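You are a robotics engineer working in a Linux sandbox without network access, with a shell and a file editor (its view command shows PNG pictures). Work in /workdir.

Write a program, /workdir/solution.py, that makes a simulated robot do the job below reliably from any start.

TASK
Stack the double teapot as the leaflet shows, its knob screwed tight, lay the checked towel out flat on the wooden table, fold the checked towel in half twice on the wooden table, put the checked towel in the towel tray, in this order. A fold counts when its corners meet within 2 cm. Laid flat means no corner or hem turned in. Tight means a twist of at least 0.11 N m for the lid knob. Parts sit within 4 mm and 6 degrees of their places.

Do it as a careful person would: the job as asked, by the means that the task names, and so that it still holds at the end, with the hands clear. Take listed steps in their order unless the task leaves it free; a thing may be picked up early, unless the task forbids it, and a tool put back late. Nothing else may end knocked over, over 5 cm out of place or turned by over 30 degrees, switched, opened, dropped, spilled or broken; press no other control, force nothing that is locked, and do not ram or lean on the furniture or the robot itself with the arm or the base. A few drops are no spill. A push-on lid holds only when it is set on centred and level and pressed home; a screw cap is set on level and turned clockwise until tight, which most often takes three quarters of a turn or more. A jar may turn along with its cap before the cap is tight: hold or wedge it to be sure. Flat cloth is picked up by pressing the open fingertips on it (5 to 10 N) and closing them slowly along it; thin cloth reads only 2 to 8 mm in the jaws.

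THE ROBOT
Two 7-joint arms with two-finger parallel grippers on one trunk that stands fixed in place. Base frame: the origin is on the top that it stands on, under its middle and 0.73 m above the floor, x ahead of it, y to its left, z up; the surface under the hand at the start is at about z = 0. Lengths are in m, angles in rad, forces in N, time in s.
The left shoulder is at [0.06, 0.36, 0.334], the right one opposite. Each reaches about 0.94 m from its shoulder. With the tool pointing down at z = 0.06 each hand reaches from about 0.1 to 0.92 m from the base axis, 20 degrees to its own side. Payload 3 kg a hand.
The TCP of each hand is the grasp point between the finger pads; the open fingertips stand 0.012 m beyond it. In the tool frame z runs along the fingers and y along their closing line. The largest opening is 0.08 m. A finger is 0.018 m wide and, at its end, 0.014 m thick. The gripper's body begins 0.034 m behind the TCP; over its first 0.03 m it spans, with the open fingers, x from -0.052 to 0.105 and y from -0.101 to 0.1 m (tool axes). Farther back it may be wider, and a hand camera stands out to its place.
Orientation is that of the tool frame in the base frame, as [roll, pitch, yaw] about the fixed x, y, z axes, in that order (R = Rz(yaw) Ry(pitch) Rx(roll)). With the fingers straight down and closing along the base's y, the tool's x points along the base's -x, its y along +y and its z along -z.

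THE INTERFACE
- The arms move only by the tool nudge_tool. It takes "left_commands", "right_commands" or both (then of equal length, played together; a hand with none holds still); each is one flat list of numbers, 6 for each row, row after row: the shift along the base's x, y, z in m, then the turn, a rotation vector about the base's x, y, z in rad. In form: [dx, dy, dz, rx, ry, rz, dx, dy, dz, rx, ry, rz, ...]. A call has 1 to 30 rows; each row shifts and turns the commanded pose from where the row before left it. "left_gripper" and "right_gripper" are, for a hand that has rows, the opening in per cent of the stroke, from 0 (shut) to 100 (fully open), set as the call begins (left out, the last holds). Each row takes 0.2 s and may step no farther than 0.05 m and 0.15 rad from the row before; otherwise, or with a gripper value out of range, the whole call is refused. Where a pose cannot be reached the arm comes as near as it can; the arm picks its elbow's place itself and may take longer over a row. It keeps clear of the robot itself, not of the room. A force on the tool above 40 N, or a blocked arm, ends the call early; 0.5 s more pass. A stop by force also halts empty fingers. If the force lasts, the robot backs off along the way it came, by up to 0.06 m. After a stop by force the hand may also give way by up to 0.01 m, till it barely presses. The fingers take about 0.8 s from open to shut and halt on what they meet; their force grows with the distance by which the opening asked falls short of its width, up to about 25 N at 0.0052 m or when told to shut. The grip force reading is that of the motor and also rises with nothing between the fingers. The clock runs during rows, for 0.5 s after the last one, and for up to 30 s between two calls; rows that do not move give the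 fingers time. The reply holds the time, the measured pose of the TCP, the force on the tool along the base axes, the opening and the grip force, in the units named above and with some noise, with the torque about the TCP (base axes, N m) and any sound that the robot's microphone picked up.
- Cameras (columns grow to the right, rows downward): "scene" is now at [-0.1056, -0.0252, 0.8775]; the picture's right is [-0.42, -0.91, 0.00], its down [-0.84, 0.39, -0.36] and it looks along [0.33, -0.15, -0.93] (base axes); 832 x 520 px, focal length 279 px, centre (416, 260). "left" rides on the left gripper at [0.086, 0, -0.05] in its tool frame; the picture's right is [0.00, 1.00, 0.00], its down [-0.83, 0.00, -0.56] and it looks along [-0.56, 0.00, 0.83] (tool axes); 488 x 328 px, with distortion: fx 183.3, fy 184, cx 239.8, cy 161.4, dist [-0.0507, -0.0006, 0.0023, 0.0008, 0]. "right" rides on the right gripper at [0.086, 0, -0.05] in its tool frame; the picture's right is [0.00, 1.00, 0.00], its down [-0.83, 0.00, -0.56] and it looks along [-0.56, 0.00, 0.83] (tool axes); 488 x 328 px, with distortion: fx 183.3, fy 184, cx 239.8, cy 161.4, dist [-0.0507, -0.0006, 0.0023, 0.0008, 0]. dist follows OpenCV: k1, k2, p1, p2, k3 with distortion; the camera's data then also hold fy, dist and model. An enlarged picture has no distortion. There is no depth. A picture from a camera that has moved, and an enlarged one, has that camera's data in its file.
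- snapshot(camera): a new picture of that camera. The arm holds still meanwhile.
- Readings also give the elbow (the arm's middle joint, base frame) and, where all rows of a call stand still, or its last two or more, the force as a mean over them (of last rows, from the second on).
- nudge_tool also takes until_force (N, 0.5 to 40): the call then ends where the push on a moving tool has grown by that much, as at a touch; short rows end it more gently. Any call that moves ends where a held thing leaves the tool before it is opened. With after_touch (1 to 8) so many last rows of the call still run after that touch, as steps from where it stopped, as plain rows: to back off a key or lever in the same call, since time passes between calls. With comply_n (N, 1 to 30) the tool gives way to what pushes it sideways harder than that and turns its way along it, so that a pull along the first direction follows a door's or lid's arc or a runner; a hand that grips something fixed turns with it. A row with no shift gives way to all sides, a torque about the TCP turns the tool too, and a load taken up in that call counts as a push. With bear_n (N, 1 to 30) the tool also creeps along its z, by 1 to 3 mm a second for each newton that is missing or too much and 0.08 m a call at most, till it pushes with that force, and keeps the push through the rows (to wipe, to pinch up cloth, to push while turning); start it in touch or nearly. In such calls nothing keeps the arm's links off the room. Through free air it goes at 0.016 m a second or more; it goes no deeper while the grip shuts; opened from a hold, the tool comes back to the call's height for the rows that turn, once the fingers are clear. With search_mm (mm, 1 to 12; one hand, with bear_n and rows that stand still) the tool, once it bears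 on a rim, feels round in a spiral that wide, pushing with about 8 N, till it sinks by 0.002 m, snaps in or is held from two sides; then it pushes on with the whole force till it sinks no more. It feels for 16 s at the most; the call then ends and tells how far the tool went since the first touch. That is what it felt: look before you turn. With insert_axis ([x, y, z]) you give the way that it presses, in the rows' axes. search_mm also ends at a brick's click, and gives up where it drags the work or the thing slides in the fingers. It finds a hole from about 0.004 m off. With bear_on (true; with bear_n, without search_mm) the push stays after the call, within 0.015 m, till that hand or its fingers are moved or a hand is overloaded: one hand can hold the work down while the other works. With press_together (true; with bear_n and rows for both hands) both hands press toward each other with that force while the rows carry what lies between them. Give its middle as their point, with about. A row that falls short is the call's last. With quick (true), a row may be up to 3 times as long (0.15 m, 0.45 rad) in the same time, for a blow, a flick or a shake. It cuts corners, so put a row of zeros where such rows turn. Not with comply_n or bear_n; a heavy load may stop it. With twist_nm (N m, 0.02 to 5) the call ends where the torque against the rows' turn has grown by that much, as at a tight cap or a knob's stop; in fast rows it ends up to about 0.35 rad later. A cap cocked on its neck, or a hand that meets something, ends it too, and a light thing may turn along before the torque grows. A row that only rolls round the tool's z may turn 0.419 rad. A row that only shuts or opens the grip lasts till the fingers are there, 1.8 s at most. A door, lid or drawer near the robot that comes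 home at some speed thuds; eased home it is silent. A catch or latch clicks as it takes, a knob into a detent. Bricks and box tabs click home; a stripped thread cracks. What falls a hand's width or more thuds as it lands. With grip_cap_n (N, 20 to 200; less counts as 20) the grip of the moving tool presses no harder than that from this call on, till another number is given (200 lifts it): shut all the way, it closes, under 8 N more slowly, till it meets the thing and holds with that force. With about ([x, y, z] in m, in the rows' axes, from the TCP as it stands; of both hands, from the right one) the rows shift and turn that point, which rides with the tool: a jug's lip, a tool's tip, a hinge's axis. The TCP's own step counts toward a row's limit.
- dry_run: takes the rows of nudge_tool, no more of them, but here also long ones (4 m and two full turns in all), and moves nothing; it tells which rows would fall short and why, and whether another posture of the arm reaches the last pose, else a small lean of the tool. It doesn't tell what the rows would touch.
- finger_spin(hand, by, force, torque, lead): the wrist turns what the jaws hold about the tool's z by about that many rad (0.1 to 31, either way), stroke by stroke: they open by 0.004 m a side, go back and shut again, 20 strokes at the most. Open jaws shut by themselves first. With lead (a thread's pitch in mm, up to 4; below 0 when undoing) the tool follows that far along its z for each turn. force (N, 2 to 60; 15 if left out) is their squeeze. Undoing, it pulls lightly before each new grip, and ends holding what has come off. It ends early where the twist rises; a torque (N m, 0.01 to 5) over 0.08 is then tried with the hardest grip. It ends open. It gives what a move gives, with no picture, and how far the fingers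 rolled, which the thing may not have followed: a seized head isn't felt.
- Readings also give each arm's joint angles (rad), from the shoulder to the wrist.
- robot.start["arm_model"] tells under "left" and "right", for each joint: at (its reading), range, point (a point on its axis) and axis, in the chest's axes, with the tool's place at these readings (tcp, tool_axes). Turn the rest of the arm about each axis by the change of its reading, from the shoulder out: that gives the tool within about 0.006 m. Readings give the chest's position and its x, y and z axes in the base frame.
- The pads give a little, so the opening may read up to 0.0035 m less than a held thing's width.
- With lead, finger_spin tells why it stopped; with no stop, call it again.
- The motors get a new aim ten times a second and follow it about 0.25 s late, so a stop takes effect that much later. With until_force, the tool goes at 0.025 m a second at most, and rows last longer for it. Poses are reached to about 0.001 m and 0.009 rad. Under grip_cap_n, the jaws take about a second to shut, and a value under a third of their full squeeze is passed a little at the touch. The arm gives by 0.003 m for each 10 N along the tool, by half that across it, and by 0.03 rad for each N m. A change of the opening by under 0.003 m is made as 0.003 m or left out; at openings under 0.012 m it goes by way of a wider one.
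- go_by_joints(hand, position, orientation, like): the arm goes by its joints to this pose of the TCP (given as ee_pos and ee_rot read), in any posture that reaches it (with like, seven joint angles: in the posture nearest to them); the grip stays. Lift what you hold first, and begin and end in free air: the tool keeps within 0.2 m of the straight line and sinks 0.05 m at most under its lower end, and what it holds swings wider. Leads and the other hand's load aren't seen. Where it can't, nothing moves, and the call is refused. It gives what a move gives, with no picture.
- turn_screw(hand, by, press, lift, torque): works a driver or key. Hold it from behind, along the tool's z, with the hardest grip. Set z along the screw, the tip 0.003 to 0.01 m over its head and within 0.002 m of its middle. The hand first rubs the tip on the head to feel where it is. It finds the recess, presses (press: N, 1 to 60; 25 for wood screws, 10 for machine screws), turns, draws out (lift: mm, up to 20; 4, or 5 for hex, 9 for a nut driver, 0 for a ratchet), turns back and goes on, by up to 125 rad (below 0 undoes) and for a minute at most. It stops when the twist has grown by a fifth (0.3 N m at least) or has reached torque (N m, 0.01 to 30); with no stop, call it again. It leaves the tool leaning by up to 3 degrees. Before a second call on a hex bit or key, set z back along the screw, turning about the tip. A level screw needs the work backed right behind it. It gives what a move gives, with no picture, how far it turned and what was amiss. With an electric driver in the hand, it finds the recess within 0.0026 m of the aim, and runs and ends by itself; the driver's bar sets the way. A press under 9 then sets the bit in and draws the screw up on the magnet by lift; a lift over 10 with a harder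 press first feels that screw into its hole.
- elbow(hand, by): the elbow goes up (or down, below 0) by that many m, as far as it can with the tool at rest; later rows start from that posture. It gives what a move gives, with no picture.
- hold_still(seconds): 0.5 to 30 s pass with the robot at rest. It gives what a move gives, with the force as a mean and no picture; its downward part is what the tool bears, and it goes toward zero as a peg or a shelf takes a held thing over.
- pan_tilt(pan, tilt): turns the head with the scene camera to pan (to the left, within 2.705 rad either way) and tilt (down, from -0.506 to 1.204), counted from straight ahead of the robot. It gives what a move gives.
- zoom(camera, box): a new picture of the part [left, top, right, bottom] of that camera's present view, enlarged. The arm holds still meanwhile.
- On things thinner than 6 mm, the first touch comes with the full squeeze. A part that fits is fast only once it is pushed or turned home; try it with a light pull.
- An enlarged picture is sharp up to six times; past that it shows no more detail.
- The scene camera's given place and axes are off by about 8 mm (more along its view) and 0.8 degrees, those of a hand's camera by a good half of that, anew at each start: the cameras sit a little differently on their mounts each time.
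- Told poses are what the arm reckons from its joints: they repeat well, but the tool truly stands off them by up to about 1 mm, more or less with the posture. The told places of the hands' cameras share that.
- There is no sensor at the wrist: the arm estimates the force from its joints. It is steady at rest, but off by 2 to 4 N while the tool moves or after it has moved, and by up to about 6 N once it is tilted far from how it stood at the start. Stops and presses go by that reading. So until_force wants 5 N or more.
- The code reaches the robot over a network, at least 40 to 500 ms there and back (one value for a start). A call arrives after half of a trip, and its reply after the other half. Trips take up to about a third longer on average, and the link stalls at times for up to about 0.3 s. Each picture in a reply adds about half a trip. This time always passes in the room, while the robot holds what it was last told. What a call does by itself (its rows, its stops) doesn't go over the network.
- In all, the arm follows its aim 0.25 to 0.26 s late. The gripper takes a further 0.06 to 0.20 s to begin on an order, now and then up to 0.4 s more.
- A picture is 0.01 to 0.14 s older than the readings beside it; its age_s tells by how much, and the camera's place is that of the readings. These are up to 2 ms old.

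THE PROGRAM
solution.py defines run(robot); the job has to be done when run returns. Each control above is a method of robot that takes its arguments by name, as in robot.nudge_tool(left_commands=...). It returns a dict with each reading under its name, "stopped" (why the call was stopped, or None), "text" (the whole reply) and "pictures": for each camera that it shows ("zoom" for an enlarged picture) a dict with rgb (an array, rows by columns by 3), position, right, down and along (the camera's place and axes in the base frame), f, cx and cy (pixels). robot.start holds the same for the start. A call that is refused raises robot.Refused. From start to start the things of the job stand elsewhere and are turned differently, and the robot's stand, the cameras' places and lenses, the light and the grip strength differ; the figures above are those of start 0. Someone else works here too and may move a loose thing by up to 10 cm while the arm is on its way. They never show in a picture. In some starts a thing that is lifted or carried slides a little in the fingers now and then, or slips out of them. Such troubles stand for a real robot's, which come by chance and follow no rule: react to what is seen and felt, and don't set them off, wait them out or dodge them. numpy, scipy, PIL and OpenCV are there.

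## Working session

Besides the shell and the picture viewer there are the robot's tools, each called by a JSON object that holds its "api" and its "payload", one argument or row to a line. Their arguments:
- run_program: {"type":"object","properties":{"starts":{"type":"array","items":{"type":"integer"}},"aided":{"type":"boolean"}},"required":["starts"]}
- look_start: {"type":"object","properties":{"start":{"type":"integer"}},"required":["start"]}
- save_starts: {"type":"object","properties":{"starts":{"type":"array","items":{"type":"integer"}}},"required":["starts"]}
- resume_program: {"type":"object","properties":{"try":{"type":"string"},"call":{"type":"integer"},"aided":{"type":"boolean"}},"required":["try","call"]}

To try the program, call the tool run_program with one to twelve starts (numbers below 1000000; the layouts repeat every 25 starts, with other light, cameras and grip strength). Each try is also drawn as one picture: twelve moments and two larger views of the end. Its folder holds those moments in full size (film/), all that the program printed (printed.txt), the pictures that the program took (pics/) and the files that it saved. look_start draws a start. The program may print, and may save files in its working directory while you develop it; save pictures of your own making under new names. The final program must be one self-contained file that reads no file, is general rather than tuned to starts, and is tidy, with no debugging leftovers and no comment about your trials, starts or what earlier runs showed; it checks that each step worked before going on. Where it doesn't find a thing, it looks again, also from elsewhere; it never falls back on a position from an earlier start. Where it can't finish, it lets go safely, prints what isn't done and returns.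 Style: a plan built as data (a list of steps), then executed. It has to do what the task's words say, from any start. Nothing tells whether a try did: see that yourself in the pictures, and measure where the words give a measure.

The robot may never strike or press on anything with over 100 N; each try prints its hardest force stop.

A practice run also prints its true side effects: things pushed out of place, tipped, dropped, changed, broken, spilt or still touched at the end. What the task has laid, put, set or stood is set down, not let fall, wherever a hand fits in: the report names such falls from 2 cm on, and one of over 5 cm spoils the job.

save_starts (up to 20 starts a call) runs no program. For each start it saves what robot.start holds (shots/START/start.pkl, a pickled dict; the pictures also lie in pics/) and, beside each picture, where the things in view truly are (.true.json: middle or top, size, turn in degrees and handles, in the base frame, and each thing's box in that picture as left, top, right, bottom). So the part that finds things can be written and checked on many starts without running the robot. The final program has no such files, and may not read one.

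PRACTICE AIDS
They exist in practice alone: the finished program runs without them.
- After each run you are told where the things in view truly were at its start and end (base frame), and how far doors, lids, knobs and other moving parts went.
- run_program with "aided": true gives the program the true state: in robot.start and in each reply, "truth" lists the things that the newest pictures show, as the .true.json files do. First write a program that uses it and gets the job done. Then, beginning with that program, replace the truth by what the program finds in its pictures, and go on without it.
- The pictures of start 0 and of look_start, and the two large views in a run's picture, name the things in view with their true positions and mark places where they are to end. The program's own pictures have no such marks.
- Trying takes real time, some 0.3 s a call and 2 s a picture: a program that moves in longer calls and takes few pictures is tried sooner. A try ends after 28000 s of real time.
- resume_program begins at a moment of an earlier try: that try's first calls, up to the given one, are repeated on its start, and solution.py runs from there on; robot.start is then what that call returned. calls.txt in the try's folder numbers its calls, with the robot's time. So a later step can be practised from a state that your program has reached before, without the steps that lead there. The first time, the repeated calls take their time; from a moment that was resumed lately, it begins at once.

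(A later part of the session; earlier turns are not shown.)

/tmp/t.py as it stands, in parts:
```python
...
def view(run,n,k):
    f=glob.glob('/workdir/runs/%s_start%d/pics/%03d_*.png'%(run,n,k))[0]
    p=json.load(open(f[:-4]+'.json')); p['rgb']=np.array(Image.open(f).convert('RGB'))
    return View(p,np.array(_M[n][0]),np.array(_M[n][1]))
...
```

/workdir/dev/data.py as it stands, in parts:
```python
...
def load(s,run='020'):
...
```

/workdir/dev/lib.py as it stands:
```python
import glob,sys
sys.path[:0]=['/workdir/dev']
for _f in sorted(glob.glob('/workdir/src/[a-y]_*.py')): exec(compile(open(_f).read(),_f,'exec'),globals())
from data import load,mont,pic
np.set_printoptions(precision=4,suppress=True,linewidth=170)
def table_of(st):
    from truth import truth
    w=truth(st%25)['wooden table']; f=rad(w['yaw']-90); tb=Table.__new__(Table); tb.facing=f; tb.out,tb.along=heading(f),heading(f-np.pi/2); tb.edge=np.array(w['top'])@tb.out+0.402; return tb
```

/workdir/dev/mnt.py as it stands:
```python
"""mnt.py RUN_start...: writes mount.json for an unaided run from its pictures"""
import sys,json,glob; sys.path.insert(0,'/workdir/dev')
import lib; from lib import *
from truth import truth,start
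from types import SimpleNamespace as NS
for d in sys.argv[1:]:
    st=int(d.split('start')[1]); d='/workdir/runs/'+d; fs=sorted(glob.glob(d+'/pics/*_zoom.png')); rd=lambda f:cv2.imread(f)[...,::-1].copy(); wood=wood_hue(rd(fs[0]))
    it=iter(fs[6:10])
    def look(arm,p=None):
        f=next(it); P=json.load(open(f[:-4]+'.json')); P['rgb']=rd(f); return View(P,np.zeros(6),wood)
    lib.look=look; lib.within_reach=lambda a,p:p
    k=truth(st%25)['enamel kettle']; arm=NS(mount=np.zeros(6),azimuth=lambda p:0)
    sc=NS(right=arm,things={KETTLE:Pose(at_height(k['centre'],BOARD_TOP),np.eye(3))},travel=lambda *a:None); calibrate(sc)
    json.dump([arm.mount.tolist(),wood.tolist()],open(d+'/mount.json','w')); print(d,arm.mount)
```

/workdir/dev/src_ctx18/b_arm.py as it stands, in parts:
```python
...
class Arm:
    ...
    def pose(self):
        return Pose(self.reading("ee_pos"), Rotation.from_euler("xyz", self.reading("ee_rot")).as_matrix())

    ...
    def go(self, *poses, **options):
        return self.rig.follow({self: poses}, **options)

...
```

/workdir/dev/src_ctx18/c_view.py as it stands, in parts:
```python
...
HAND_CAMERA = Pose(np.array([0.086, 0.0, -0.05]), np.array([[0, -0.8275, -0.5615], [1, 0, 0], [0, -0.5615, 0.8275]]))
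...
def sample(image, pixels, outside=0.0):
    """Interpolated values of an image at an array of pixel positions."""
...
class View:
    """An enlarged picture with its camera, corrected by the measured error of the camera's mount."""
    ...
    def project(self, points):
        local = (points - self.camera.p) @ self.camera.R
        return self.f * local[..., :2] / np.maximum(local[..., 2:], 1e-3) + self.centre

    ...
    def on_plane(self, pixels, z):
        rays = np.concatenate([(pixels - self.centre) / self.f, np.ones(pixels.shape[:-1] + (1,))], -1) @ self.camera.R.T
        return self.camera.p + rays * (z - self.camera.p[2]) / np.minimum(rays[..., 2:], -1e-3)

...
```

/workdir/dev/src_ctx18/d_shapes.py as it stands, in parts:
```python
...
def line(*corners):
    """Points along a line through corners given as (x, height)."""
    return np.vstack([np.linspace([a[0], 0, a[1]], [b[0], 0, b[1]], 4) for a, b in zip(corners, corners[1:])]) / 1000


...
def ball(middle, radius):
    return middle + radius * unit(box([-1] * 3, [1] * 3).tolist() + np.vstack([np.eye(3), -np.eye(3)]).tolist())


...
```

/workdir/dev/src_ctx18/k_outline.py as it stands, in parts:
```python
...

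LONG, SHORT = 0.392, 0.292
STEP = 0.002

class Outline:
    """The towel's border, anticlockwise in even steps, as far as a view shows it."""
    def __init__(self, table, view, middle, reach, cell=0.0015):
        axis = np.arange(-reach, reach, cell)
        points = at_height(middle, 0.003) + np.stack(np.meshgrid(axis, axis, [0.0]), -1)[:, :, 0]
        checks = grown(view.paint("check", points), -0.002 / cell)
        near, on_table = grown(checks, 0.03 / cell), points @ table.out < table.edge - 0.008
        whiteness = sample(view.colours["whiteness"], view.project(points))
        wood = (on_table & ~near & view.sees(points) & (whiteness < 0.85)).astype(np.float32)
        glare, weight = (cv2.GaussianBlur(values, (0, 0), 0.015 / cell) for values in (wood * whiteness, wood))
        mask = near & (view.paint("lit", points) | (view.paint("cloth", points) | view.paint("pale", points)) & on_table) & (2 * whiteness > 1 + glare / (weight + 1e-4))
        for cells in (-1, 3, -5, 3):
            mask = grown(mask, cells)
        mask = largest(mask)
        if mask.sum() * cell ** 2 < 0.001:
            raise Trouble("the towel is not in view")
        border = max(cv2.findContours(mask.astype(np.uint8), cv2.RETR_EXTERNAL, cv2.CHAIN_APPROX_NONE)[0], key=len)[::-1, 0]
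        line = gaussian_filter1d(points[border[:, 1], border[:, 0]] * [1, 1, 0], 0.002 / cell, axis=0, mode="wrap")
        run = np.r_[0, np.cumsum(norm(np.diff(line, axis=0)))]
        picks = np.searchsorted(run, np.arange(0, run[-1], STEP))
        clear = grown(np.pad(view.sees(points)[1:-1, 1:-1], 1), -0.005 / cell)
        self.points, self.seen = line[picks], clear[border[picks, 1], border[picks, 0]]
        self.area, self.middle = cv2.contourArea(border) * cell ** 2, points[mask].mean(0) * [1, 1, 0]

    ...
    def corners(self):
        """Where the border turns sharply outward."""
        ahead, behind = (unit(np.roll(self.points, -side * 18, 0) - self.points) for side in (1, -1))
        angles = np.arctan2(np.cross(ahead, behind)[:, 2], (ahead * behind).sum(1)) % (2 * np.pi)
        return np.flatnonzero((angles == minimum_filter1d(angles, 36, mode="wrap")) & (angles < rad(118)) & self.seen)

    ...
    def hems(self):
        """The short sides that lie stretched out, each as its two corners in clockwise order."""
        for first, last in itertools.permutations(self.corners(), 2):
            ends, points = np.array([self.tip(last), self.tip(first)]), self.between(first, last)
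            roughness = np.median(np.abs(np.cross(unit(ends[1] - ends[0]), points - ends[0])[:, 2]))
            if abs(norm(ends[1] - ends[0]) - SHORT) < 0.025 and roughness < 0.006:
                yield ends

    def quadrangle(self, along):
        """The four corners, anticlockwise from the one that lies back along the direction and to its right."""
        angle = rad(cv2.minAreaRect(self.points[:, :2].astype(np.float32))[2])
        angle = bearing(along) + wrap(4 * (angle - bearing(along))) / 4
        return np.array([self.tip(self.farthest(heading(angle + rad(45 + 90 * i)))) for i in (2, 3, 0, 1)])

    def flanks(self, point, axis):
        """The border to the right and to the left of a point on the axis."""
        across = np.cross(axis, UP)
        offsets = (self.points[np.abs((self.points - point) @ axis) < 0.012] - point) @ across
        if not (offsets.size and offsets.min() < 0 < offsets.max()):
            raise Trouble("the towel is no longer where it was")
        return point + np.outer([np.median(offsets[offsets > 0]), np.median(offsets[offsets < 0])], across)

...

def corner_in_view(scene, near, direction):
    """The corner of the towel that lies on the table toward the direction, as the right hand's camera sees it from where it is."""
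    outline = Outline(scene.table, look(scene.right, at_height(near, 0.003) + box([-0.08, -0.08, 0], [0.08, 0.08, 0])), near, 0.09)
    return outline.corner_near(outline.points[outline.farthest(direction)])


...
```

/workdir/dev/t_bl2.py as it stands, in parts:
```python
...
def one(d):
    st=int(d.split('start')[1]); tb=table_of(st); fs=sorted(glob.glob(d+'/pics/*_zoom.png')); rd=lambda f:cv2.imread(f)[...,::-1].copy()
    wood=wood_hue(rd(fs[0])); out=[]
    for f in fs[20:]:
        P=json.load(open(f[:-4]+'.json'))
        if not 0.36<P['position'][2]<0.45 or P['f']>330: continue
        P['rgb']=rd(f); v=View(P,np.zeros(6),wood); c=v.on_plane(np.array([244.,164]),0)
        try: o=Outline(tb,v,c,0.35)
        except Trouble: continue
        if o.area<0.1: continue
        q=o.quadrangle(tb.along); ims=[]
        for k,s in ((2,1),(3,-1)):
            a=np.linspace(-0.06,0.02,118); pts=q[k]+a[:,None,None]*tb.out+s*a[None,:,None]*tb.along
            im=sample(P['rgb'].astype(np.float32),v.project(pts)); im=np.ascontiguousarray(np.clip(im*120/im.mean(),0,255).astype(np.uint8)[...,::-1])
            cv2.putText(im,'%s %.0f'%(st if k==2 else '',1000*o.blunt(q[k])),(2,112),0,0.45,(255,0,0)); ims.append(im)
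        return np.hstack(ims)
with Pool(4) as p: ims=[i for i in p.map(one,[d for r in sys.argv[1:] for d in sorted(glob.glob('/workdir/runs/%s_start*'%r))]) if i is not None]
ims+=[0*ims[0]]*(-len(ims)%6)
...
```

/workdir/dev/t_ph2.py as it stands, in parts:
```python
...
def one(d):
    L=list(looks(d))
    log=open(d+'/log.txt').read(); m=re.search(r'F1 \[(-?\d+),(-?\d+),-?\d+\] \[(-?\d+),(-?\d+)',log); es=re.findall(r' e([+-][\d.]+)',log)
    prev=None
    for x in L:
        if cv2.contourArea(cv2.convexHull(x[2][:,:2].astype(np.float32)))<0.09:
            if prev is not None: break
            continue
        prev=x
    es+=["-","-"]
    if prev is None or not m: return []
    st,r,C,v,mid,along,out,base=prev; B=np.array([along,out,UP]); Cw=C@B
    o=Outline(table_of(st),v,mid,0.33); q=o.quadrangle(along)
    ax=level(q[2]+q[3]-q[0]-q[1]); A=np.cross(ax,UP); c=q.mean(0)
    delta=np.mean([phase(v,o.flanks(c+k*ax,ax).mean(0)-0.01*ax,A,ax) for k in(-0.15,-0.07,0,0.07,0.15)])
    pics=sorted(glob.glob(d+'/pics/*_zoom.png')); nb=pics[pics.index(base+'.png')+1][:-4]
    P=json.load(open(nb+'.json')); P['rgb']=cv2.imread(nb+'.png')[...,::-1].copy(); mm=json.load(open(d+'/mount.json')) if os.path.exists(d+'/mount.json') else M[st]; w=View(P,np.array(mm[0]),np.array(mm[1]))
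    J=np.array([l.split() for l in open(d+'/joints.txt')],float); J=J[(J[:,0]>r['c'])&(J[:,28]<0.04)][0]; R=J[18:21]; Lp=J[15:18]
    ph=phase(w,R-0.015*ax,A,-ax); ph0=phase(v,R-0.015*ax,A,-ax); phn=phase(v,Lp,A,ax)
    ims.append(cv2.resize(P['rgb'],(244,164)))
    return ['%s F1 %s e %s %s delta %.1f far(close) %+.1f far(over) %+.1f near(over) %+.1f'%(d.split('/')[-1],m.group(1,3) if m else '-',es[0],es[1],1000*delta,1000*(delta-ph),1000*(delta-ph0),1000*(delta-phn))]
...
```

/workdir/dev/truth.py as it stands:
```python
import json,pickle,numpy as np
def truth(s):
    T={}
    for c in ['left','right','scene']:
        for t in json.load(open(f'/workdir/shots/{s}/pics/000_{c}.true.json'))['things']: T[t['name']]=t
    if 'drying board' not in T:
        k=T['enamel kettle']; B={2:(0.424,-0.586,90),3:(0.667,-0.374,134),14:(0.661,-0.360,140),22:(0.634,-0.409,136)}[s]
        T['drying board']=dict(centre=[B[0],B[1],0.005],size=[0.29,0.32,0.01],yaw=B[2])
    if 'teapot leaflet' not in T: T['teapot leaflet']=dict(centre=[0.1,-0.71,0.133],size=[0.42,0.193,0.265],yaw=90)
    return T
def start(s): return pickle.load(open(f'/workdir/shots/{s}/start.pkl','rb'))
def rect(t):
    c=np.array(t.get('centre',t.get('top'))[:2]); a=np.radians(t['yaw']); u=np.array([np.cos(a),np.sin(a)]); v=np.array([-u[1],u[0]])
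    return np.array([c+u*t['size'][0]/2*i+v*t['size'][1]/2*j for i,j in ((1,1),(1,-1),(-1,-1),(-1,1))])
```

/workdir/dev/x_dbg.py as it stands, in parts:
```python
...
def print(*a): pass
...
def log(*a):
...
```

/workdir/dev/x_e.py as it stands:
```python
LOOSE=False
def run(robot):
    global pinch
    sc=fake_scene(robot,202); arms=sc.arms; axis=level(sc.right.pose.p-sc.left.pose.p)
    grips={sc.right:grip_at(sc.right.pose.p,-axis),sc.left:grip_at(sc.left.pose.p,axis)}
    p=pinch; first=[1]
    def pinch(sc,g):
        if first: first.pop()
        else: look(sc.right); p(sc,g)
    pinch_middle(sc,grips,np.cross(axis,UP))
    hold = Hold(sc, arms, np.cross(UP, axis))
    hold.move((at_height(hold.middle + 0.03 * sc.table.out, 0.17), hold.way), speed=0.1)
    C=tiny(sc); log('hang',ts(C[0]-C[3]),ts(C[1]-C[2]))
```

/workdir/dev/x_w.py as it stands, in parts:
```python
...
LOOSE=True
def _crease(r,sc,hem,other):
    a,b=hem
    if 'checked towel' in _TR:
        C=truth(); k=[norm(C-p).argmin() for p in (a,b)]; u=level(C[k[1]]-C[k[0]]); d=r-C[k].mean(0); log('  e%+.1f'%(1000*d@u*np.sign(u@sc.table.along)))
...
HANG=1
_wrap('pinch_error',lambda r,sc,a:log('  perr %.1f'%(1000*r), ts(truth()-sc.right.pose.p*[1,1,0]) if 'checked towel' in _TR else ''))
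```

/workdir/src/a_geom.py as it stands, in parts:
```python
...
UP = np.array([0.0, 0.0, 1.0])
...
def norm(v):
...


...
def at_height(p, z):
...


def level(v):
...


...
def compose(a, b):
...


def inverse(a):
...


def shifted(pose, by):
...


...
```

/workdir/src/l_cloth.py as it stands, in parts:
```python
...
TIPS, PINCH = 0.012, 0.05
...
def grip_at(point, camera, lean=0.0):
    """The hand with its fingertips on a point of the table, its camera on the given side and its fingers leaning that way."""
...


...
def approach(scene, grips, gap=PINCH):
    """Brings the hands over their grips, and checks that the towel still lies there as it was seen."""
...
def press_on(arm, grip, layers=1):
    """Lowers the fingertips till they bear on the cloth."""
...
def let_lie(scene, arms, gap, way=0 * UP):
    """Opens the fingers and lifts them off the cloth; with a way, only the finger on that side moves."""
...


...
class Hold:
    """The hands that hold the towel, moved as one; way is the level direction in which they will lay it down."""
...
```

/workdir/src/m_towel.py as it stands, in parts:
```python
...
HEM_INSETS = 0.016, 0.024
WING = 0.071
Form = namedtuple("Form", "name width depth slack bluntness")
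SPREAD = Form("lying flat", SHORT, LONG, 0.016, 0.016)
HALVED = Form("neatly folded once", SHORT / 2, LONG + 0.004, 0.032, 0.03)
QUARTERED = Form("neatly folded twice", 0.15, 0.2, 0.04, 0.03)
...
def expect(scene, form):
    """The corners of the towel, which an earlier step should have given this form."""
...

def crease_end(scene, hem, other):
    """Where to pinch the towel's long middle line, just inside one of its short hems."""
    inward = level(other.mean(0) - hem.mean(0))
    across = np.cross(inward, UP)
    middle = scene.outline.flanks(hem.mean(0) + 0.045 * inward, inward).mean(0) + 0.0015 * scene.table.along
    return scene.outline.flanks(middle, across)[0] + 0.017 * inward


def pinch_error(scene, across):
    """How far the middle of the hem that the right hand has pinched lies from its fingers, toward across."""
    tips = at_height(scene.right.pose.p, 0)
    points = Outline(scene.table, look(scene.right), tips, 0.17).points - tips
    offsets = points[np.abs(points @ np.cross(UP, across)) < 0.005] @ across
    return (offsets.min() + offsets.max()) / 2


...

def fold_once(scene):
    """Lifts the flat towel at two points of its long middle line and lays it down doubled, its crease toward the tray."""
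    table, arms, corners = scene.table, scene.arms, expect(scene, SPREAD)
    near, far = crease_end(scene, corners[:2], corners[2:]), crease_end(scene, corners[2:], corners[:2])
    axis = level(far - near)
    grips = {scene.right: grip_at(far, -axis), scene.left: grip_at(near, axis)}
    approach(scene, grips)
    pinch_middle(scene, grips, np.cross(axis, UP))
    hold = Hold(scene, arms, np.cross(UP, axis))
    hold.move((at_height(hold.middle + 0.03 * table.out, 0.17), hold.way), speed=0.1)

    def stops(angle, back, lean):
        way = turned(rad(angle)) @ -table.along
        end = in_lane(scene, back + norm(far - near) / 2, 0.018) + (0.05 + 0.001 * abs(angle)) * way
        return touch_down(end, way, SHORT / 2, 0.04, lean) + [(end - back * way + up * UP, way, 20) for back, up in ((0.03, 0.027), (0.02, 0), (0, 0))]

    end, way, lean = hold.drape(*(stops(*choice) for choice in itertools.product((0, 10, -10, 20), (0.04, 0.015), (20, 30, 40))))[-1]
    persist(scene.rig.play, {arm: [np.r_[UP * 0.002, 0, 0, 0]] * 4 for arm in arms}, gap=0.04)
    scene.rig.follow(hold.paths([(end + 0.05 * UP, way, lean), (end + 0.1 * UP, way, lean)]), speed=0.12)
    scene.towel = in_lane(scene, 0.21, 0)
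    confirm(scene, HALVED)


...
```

View /workdir/pics/m0.png

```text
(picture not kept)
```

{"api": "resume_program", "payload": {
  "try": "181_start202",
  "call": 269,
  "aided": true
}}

```text
start 202: the program ran to its end; ended at 640 s after 33 calls; force stops 0; side effects: check towel is still touched; picture: runs/184_start202/film.png
truly, at the start (base frame, m): enamel kettle middle [0.396, -0.524, 0.06], turned 0.0 degrees; enamel teapot middle [0.365, -0.676, 0.05], turned 0.0 degrees; tea strainer middle [0.519, -0.755, 0.032], turned 6.0 degrees; teapot lid middle [0.598, -0.668, 0.026], turned 81.0 degrees; knob collar middle [0.569, -0.51, 0.014], turned -161.0 degrees; lid knob middle [0.58, -0.424, 0.01], turned 43.0 degrees; checked towel middle [0.437, -0.214, 0.01], its own corners [[0.56, -0.355, 0.001], [0.588, -0.083, 0.001], [0.429, -0.217, 0.013], [0.272, -0.336, 0.002]], 59% lying open; wooden table top [0.21, -0.265, 0.0], turned 90.0 degrees; towel tray top [0.352, 0.113, 0.004], turned 65.0 degrees; towel tray middle [0.352, 0.113, 0.015], turned 65.0 degrees; drying board middle [0.425, -0.586, 0.005], turned 90.0 degrees
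truly, at the end (base frame, m): enamel kettle middle [0.397, -0.524, 0.06], turned 0.0 degrees; enamel teapot middle [0.399, -0.524, 0.142], turned 2.0 degrees; tea strainer middle [0.394, -0.523, 0.167], turned -140.0 degrees; teapot lid middle [0.394, -0.522, 0.207], turned -21.0 degrees; checked towel middle [0.427, -0.243, 0.091], its own corners [[0.626, -0.23, 0.009], [0.23, -0.244, 0.024], [0.233, -0.261, 0.027], [0.626, -0.235, 0.042]], 10% lying open; wooden table top [0.21, -0.265, 0.0], turned 90.0 degrees; towel tray top [0.352, 0.113, 0.004], turned 65.0 degrees; towel tray middle [0.352, 0.113, 0.015], turned 65.0 degrees; drying board middle [0.425, -0.586, 0.005], turned 90.0 degrees
```

```bash
cd /workdir; cat runs/184*/log.txt; cat > dev/mp <<'E'
#!/usr/bin/env python
# mp RUN [first] [count]: montage of a run's zoom pictures
import glob,cv2,numpy as np,sys
a=int(sys.argv[2]) if sys.argv[2:] else 0; n=int(sys.argv[3]) if sys.argv[3:] else 12
ims=[]
for p in sorted(glob.glob('/workdir/runs/%s*/pics/*_zoom.png'%sys.argv[1]))[a:][:n]:
    im=cv2.imread(p); im=cv2.resize(np.clip(im*(100/im.mean()),0,255).astype(np.uint8),(366,246)); cv2.putText(im,p[-12:-9],(3,14),0,0.5,(0,255,255)); ims.append(im)
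ims+=[0*ims[0]]*(-len(ims)%4)
cv2.imwrite('/workdir/pics/m1.png',np.vstack([np.hstack(ims[i:i+4]) for i in range(0,len(ims),4)]))
E
chmod +x dev/mp; dev/mp 184
```

```text
572   perr -10.5 [[-143,24,1],[-124,-376,1],[130,-365,1],[112,30,1]]
594   pinch r 2.8
594   perr -11.2 [[-144,23,1],[-120,-375,1],[135,-363,1],[111,33,1]]
615   pinch r 2.8
615   perr -10.9 [[-143,20,1],[-115,-377,1],[140,-361,1],[111,34,1]]
636   pinch r 2.8
639 hang [-4,0,-33] [-17,-3,-3]
```

View /workdir/pics/m1.png

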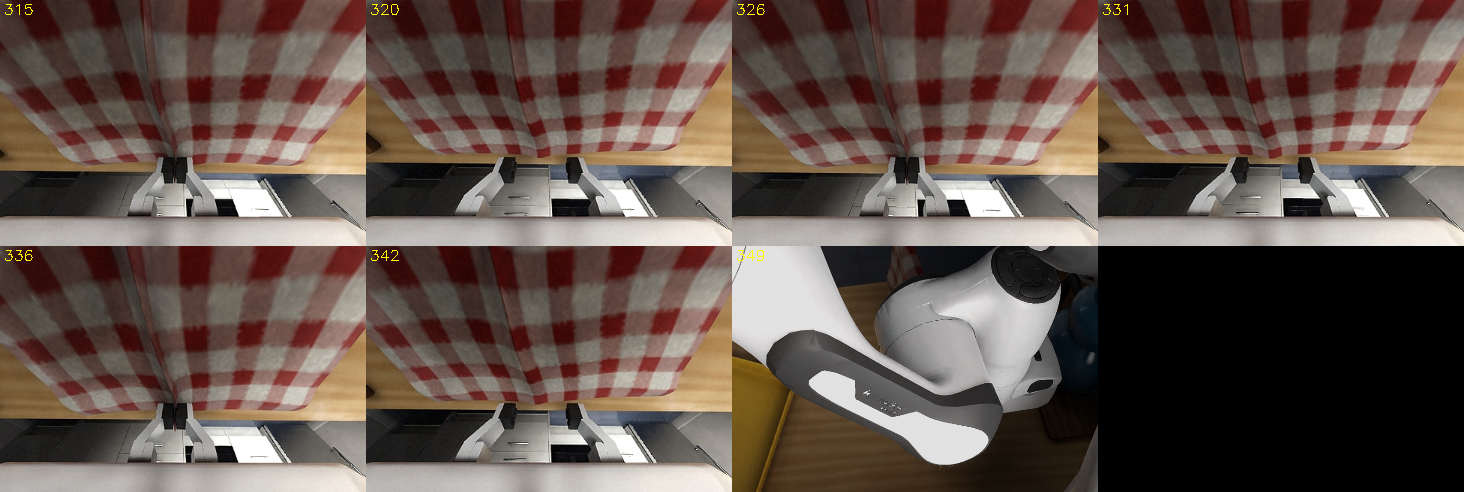

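```bash
cd /workdir; python - <<'E'
import sys,json,glob; sys.path.insert(0,'/workdir/dev')
from lib import *
m=json.load(open('runs/181_start202/mount.json')); tb=table_of(202); ims=[]
for f in sorted(glob.glob('/workdir/runs/184_start202/pics/*_zoom.png'))[:2]:
    P=json.load(open(f[:-4]+'.json')); P['rgb']=cv2.imread(f)[...,::-1].copy(); v=View(P,np.array(m[0]),np.array(m[1])); tool=compose(v.told,inverse(HAND_CAMERA)); tips=at_height(tool.p,0)
    o=Outline(tb,v,tips,0.17); pts=(o.points-tips)@np.array([tb.along,tb.out]).T*1000
    print(P['f'],tool.p,[(s,pts[abs(pts[:,1]-s)<5,0].min().round(),pts[abs(pts[:,1]-s)<5,0].max().round()) for s in (-20,-10,0,10,15)])
    im=np.ascontiguousarray(np.clip(P['rgb'][...,::-1]*1.5,0,255).astype(np.uint8))
    for u,s in zip(v.project(o.points+UP*.003),o.seen): cv2.circle(im,tuple(map(int,u)),1,(0,255,0) if s else (255,0,0))
    ims.append(im)
cv2.imwrite('pics/m0.png',np.hstack(ims))
E
```

```text
138.2 [ 0.5687 -0.246   0.0268] [(-20, np.float64(-140.0), np.float64(123.0)), (-10, np.float64(-143.0), np.float64(124.0)), (0, np.float64(-148.0), np.float64(125.0)), (10, np.float64(-149.0), np.float64(125.0)), (15, np.float64(-149.0), np.float64(123.0))]
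138.2 [ 0.5688 -0.2416  0.0398] [(-20, np.float64(-155.0), np.float64(142.0)), (-10, np.float64(-160.0), np.float64(144.0)), (0, np.float64(-161.0), np.float64(144.0)), (10, np.float64(-159.0), np.float64(142.0)), (15, np.float64(-141.0), np.float64(140.0))]
```

View /workdir/pics/m0.png

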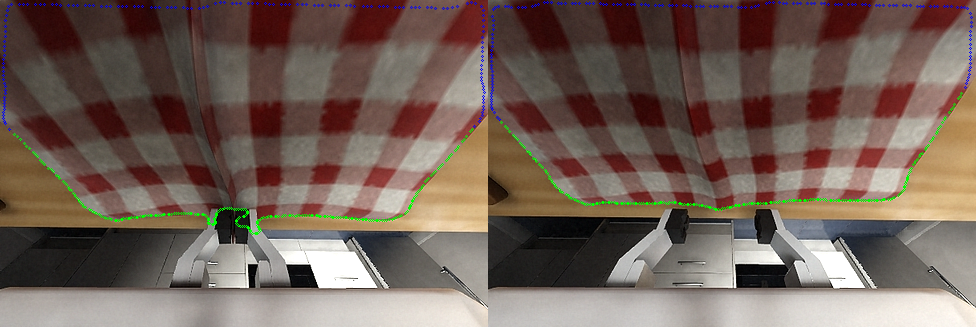

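```bash
cd /workdir; python - <<'E'
import sys,re; sys.path.insert(0,'/workdir/dev'); from sub import sub
s=open('src/m_towel.py').read(); a=s.index('def pinch_error'); b=s.index('def fold_once')
s=s[:a]+'''def hem_middle(scene, across):
    """How far the middle of the hem under the right hand lies from its fingers, toward across."""
    tips = at_height(scene.right.pose.p, 0)
    points = Outline(scene.table, look(scene.right), tips, 0.19).points - tips
    offsets = points[np.abs(points @ np.cross(UP, across)) < 0.005] @ across
    return (offsets.min() + offsets.max()) / 2


def pinch_middle(scene, grips, across):
    """Pinches both hems. If the far one creases beside its middle, it is spread again and pinched with a finger on that crease."""
    arm, grip = scene.right, grips[scene.right]
    pinch(scene, grips)
    for _ in range(3):
        if abs(hem_middle(scene, across)) < 0.007:
            break
        press_on(arm, grip, 2)
        let_lie(scene, [arm], PINCH)
        grip = shifted(grip, (hem_middle(scene, across) + (arm.pose.p - grip.p) @ across) * across)
        arm.go(shifted(grip, UP * 0.025), gap=0.028)
        pinch(scene, {arm: grip})


'''+s[b:]
open('src/m_towel.py','w').write(s)
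E
sed -i "s/_wrap('pinch_error'/_wrap('hem_middle'/" dev/x_w.py; sed -i 's/else: look(sc.right); p(sc,g)/else: p(sc,g)/' dev/x_e.py; ./mx dev/x_w.py
```

```text
(no output)
```

{"api": "resume_program", "payload": {
  "try": "181_start202",
  "call": 269,
  "aided": true
}}

```text
start 202: the program ran to its end; ended at 609 s after 19 calls; force stops 0; side effects: check towel is still touched; picture: runs/185_start202/film.png
truly, at the start (base frame, m): enamel kettle middle [0.396, -0.524, 0.06], turned 0.0 degrees; enamel teapot middle [0.365, -0.676, 0.05], turned 0.0 degrees; tea strainer middle [0.519, -0.755, 0.032], turned 6.0 degrees; teapot lid middle [0.598, -0.668, 0.026], turned 81.0 degrees; knob collar middle [0.569, -0.51, 0.014], turned -161.0 degrees; lid knob middle [0.58, -0.424, 0.01], turned 43.0 degrees; checked towel middle [0.437, -0.214, 0.01], its own corners [[0.56, -0.355, 0.001], [0.588, -0.083, 0.001], [0.429, -0.217, 0.013], [0.272, -0.336, 0.002]], 59% lying open; wooden table top [0.21, -0.265, 0.0], turned 90.0 degrees; towel tray top [0.352, 0.113, 0.004], turned 65.0 degrees; towel tray middle [0.352, 0.113, 0.015], turned 65.0 degrees; drying board middle [0.425, -0.586, 0.005], turned 90.0 degrees
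truly, at the end (base frame, m): enamel kettle middle [0.397, -0.524, 0.06], turned 0.0 degrees; enamel teapot middle [0.399, -0.524, 0.142], turned 2.0 degrees; tea strainer middle [0.394, -0.523, 0.167], turned -140.0 degrees; teapot lid middle [0.394, -0.522, 0.207], turned -21.0 degrees; checked towel middle [0.426, -0.242, 0.09], its own corners [[0.623, -0.228, 0.009], [0.23, -0.241, 0.024], [0.232, -0.259, 0.027], [0.626, -0.233, 0.041]], 10% lying open; wooden table top [0.21, -0.265, 0.0], turned 90.0 degrees; towel tray top [0.352, 0.113, 0.004], turned 65.0 degrees; towel tray middle [0.352, 0.113, 0.015], turned 65.0 degrees; drying board middle [0.425, -0.586, 0.005], turned 90.0 degrees
```

```bash
cd /workdir; cat runs/185*/log.txt
```

```text
572   perr -10.8 [[-143,24,1],[-124,-376,1],[130,-365,1],[112,30,1]]
580   perr -11.8 [[-160,11,1],[-124,-377,1],[130,-365,1],[130,25,1]]
604   pinch r 2.4
604   perr -3.5 [[-128,24,1],[-114,-371,1],[143,-360,1],[111,34,1]]
607 hang [-5,-1,-32] [-18,-2,-3]
```

```bash
cd /workdir; python dev/mnt.py $(cd runs; ls -d 181_start2*) 2>&1 | cut -c15-90; cat > dev/t_st.py <<'E'
import sys,json,glob,os,re; sys.path.insert(0,'/workdir/dev')
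from lib import *
from multiprocessing import Pool
CH=0.036
def phase(v,p,across,CH=CH):
    s=np.arange(-CH,CH,0.001); pts=at_height(p,0.003)+s[:,None]*across+np.linspace(-0.008,0.008,5)[:,None,None]*np.cross(across,UP)
    c=sample(v.rgb,v.project(pts)); h=np.log((c[...,0]+2)/(c[...,1]+2)).mean(0); w=np.hanning(len(s))
    return ((h-h@w/w.sum())*w)@np.exp(-2j*np.pi*s/CH)
def one(d):
    st=int(d.split('start')[1]); tb=table_of(st); fs=sorted(glob.glob(d+'/pics/*_zoom.png')); rd=lambda f:cv2.imread(f)[...,::-1].copy()
    try: m=json.load(open(d+'/mount.json'))
    except: return
    def V(f): P=json.load(open(f[:-4]+'.json')); P['rgb']=rd(f); return View(P,np.array(m[0]),np.array(m[1]))
    last=None
    for i,f in enumerate(fs[:-1]):
        P=json.load(open(f[:-4]+'.json'))
        if i<20 or not 0.36<P['position'][2]<0.45 or P['f']>330: continue
        v=V(f); c=v.on_plane(np.array([244.,164]),0)
        try: o=Outline(tb,v,c,0.35)
        except Trouble: continue
        if o.area>0.1: last=(v,o,V(fs[i+1]))
    if not last: return
    v,o,close=last; q=o.quadrangle(tb.along); inward=level(q[:2].mean(0)-q[2:].mean(0)); across=np.cross(UP,inward); across*=np.sign(across@tb.along)
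    ph=[phase(v,o.flanks(q[2:].mean(0)+s*inward,inward).mean(0),across) for s in np.arange(0.05,0.35,0.02)]
    ref=sum(p/abs(p) for p in ph); mm=lambda z:np.angle(z/ref)*CH/2/np.pi*1000
    tool=compose(close.told,inverse(HAND_CAMERA)).p
    f1=''
    if os.path.exists(d+'/log.txt'):
        L=[l for l in open(d+'/log.txt') if ' F1 ' in l]
        if L: f1=re.findall(r'\[(-?\d+),',L[0].split(' F1 ')[1])[0]
    return (round(mm(phase(close,tool,across)),1),round(mm(phase(v,tool,across)),1),f1,d[14:].replace('_start',':'),round(np.angle(ref)*CH/2/np.pi*1000,1),round(np.std(mm(np.array(ph))),1))
with Pool(4) as p:
    for l in sorted(filter(None,p.map(one,[d for r in sys.argv[1:] for d in sorted(glob.glob('/workdir/runs/%s_start*'%r))]))): print(*l,end=' | ')
E
time python dev/t_st.py 171 174 175 179 181
```

```text
181_start200 [ 0.001  -0.0008  0.0033  0.0014  0.0008  0.0087]
181_start201 [ 0.0024  0.002   0.0005 -0.0008  0.0026  0.0055]
181_start202 [ 0.0033 -0.0009 -0.0028 -0.0049 -0.0019 -0.0019]
181_start203 [-0.0006  0.0004 -0.0004  0.0018  0.0062  0.0002]
181_start204 [-0.0019 -0.0045  0.003  -0.0027  0.0016 -0.0126]
181_start205 [ 0.0001  0.0044 -0.0014 -0.0012  0.0016 -0.0062]
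181_start206 [ 0.0018  0.0037  0.0013 -0.0002 -0.0021  0.0005]
181_start207 [ 0.0039  0.0027 -0.0064 -0.002  -0.0041 -0.0019]
181_start208 [ 0.0012  0.0031  0.0035 -0.0082  0.0023 -0.0031]
181_start209 [-0.0024  0.0025 -0.0046 -0.0022 -0.0049  0.0078]
181_start210 [-0.0021  0.0001 -0.0201  0.0099  0.0031 -0.0191]
181_start211 [ 0.0006 -0.0038 -0.0049 -0.0034 -0.0046  0.004 ]
-7.2 -5.2 -2 171:117 -8.2 1.2 | -5.5 -3.9 -34 174:107 -8.5 1.0 | -5.3 -3.6 -1 174:117 -8.5 1.2 | -4.9 -2.9  171:122 -8.6 1.1 | -4.6 -2.5 -2 171:107 -7.8 1.1 | -4.2 -4.0 -3 171:121 -8.2 1.0 | -4.1 -3.9 -33 174:108 -8.6 0.9 | -3.8 -3.0 -3 174:122 -8.1 1.0 | -3.7 -3.2 -34 174:100 -8.4 1.2 | -3.5 -3.3  171:114 -7.9 1.0 | -3.5 -0.2 -34 171:106 -8.5 1.0 | -3.3 -1.4 -3 171:120 -8.4 1.5 | -3.2 -3.6 -9 174:110 -8.3 1.2 | -3.1 -4.9 -2 171:115 -7.8 0.9 | -2.7 -1.7 -2 174:116 -8.4 1.1 | -2.0 -0.8  171:108 -8.0 1.2 | -1.9 -3.1 -2 171:111 -8.1 1.1 | -1.7 2.3 -49 175:106 -8.3 1.3 | -1.6 -1.7 -2 174:102 -8.4 1.1 | -1.0 1.4 -1 174:114 -8.8 1.3 | -0.0 2.7 -8 175:120 -8.8 1.4 | 0.1 -1.2 -6 174:113 -8.3 1.3 | 0.1 2.7 -4 175:108 -8.0 1.1 | 1.1 5.0 -2 179:145 -9.0 1.0 | 1.8 2.4 -8 175:100 -7.7 1.3 | 2.3 1.8 -2 175:124 -8.0 1.3 | 2.5 3.7 -2 175:107 -8.4 1.3 | 2.8 4.2 -1 179:134 -8.3 0.9 | 2.8 4.5  181:204 -8.1 1.3 | 3.2 5.4  181:205 -7.7 1.2 | 3.5 3.9 -4 179:129 -8.3 1.1 | 3.8 4.5 -2 179:130 -8.3 1.1 | 4.0 4.9  181:200 -8.3 1.4 | 4.1 5.3  181:203 -8.3 0.9 | 4.3 3.1 -2 175:111 -7.7 1.2 | 4.3 4.9 -2 179:148 -8.2 1.1 | 4.4 5.5  181:208 -8.5 1.1 | 5.0 4.8  181:201 -8.2 1.1 | 5.1 4.8  181:207 -8.1 1.1 | 5.1 5.7 -1 179:131 -8.3 1.1 | 5.2 4.5 -5 179:125 -7.6 1.3 | 5.9 5.7  181:206 -8.2 1.3 | 6.0 6.3 -2 179:126 -8.5 1.2 | 6.3 6.5  181:209 -8.4 1.0 | 6.6 5.7  181:202 -8.0 1.5 | 7.0 5.5 -2 179:144 -7.6 1.0 | 7.5 6.4  181:211 -8.2 1.2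 | 
real	0m45.620s
user	1m5.189s
sys	0m3.319s
```

```bash
cd /workdir; python - <<'E'
import sys,re; sys.path.insert(0,'/workdir/dev'); from sub import sub
s=open('src/m_towel.py').read(); a=s.index('def crease_end'); b=s.index('    hold = Hold(scene, arms, np.cross(UP, axis))')
s=s[:a]+'''def crease_end(outline, hem, inward):
    """About where the towel's long middle line is, just inside one of its short hems."""
    middle = outline.flanks(hem + 0.045 * inward, inward).mean(0)
    return outline.flanks(middle, np.cross(inward, UP))[0] + 0.017 * inward


def pinch_middle_line(scene, corners):
    """Pinches both ends of the towel's long middle line, following the stripes to them; gives the way from one to the other."""
    outline, hems = scene.outline, (corners[:2].mean(0), corners[2:].mean(0))
    axis = level(hems[1] - hems[0])
    across = np.cross(axis, UP)
    middle = sum(stripe_phase(outline.view, outline.flanks(point, axis).mean(0), across) for point in np.linspace(*hems, 21)[3:-3])

    def aimed(view, point):
        return point + (CREASE_ASIDE - STRIPES * np.angle(stripe_phase(view, point, across) / middle) / (2 * np.pi)) * across

    near, far = (aimed(outline.view, crease_end(outline, hem, way * axis)) for hem, way in zip(hems, (1, -1)))
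    axis = level(far - near)
    grips = {scene.right: grip_at(far, -axis), scene.left: grip_at(near, axis)}
    approach(scene, grips)
    grips[scene.right] = grip_at(aimed(look(scene.right, ball(far, 0.06)), far), -axis)
    scene.right.go(shifted(grips[scene.right], UP * 0.025))
    pinch(scene, grips)
    return far - near


def fold_once(scene):
    """Lifts the flat towel at two points of its long middle line and lays it down doubled, its crease toward the tray."""
    table, arms = scene.table, scene.arms
    crease = pinch_middle_line(scene, expect(scene, SPREAD))
'''+s[b:]
s=s.replace("hold = Hold(scene, arms, np.cross(UP, axis))","hold = Hold(scene, arms, np.cross(UP, level(crease)))").replace("back + norm(far - near) / 2","back + norm(crease) / 2")
s=s.replace('WING = 0.071\n','WING = 0.071\n# The cloth creases most surely on its middle line when the fingers close this far to the right of it.\nCREASE_ASIDE = 0.0022\n')
open('src/m_towel.py','w').write(s)
sub('k_outline','LONG, SHORT = 0.392, 0.292\n','LONG, SHORT, STRIPES = 0.392, 0.292, 0.036\n')
sub('k_outline','        self.points, self.seen = line[picks]','        self.view, self.points, self.seen = view, line[picks]')
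sub('k_outline','''def corner_in_view(''','''def stripe_phase(view, point, across):
    """Where a point of the towel lies from one red stripe to the next, as a complex number of length 1."""
    steps = np.arange(-STRIPES, STRIPES, 0.001)
    points = at_height(point, 0.003) + steps[:, None] * across + np.linspace(-0.008, 0.008, 5)[:, None, None] * np.cross(across, UP)
    rgb, window = sample(view.rgb, view.project(points)) + 2, np.hanning(len(steps))
    redness = np.log(rgb[..., 0] / rgb[..., 1]).mean(0)
    return np.exp(1j * np.angle((redness - np.average(redness, weights=window)) * window @ np.exp(-2j * np.pi * steps / STRIPES)))


def corner_in_view(''')
s=open('dev/x_w.py').read(); a=s.index('def _crease'); b=s.index('HANG=1'); s=s[:a]+'HANG=1\n'; open('dev/x_w.py','w').write(s)
E
grep -n "" src/h_survey.py | sed -n 126,170p | head -5; python - <<'E'
import sys,json,glob; sys.path.insert(0,'/workdir/dev')
from lib import *
L=[l.split() for l in open('/workdir/runs/181_start210/calls.txt')]
print([ (l[0],l[-1][:5]) for l in L[110:160] if l[-1]!='zoom'][:3])
for f in sorted(glob.glob('/workdir/runs/181_start210/pics/*_zoom.png')):
    P=json.load(open(f[:-4]+'.json'))
    if int(f[-12:-9])>120 and int(f[-12:-9])<235: print(f[-12:-9],np.round(P['position'],2),int(P['f']),end='; ')
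E
grep -o "blocked.*" runs/181_start210/printed.txt | head -2; grep -n "stop\|block" runs/181_start210/calls.txt | head
```

```text
126:    for tool in sorted(best(options)[0][1] if options else [], key=lambda tool: norm(tool.p - arm.pose.p)):
127:        scene.travel(arm, tool, gap=STROKE)
128:        views.append(look(arm, ball(middle, norm(kind.solid - kind.centre).max() + 0.015)))
129:    return views
130:
[('112', 'nudge'), ('114', 'nudge'), ('117', 'nudge')]
124 [ 0.27 -0.52  0.42] 433; 126 [ 0.19 -0.68  0.27] 1038; 128 [ 0.18 -0.7   0.25] 1060; 131 [ 0.18 -0.7   0.25] 1051; 133 [ 0.18 -0.68  0.27] 1038; 136 [ 0.27 -0.64  0.42] 433; 138 [ 0.19 -0.69  0.27] 1057; 140 [ 0.18 -0.7   0.25] 1053; 141 [ 0.18 -0.7   0.25] 1053; 144 [ 0.19 -0.69  0.27] 1057; 147 [ 0.39 -0.72  0.42] 433; 150 [ 0.56 -0.66  0.16] 931; 152 [ 0.53 -0.58  0.16] 927; 154 [ 0.53 -0.89  0.16] 935; 156 [ 0.48 -0.95  0.16] 1046; 159 [ 0.39 -0.37  0.42] 430; 161 [ 0.56 -0.18  0.17] 945; 163 [ 0.53 -0.09  0.16] 929; 164 [ 0.53 -0.09  0.16] 929; 167 [ 0.56 -0.18  0.16] 931; 169 [ 0.17 -0.72  0.42] 433; 172 [ 0.26 -0.67  0.25] 979; 174 [ 0.28 -0.63  0.27] 970; 176 [ 0.29 -0.64  0.27] 952; 178 [ 0.26 -0.67  0.25] 976; 180 [ 0.26 -0.37  0.42] 382; 183 [ 0.29 -0.36  0.17] 581; 185 [ 0.15 -0.13  0.16] 605; 187 [ 0.33 -0.57  0.27] 908; 189 [ 0.32 -0.58  0.24] 861; 193 [ 0.26 -0.07  0.42] 433; 195 [ 0.44 -0.16  0.16] 896; 197 [ 0.38 -0.23  0.16] 899; 199 [ 0.4  -0.27  0.16] 887; 202 [ 0.46 -0.2   0.16] 896; 208 [ 0.27 -0.52  0.42] 430; 214 [ 0.27 -0.52  0.42] 433; 219 [ 0.27 -0.52  0.42] 430; 222 [ 0.21 -0.69  0.22] 1008; 224 [ 0.2  -0.69  0.2 ] 926; 226 [ 0.26 -0.67  0.25] 988; 228 [ 0.28 -0.64  0.27] 954; 231 [ 0.27 -0.64  0.42] 428; 234 [ 0.17 -0.71  0.29] 933; blocked (forearm on something outside); the commanded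 pose is now the measured one
blocked (forearm on something outside); the commanded pose is now the measured one
```

```bash
cd /workdir && ls src && wc -l src/*.py && cat mk && tail -3 dev/x_w.py
```

```text
a_geom.py
b_arm.py
c_view.py
d_shapes.py
e_fit.py
f_table.py
g_scene.py
h_survey.py
i_grasp.py
j_teapot.py
k_outline.py
l_cloth.py
m_towel.py
z_plan.py
   118 src/a_geom.py
   162 src/b_arm.py
   159 src/c_view.py
   109 src/d_shapes.py
   190 src/e_fit.py
    73 src/f_table.py
    89 src/g_scene.py
   170 src/h_survey.py
   236 src/i_grasp.py
   167 src/j_teapot.py
   159 src/k_outline.py
   195 src/l_cloth.py
   302 src/m_towel.py
    64 src/z_plan.py
  2193 total
#!/bin/bash
# mk [extras...]: build solution.py from src (plus development files)
cd /workdir; cat src/[a-z]_*.py "$@" > solution.py; python -m py_compile solution.py
    finally: Outline.misfit=m
LOOSE=True
HANG=1
```

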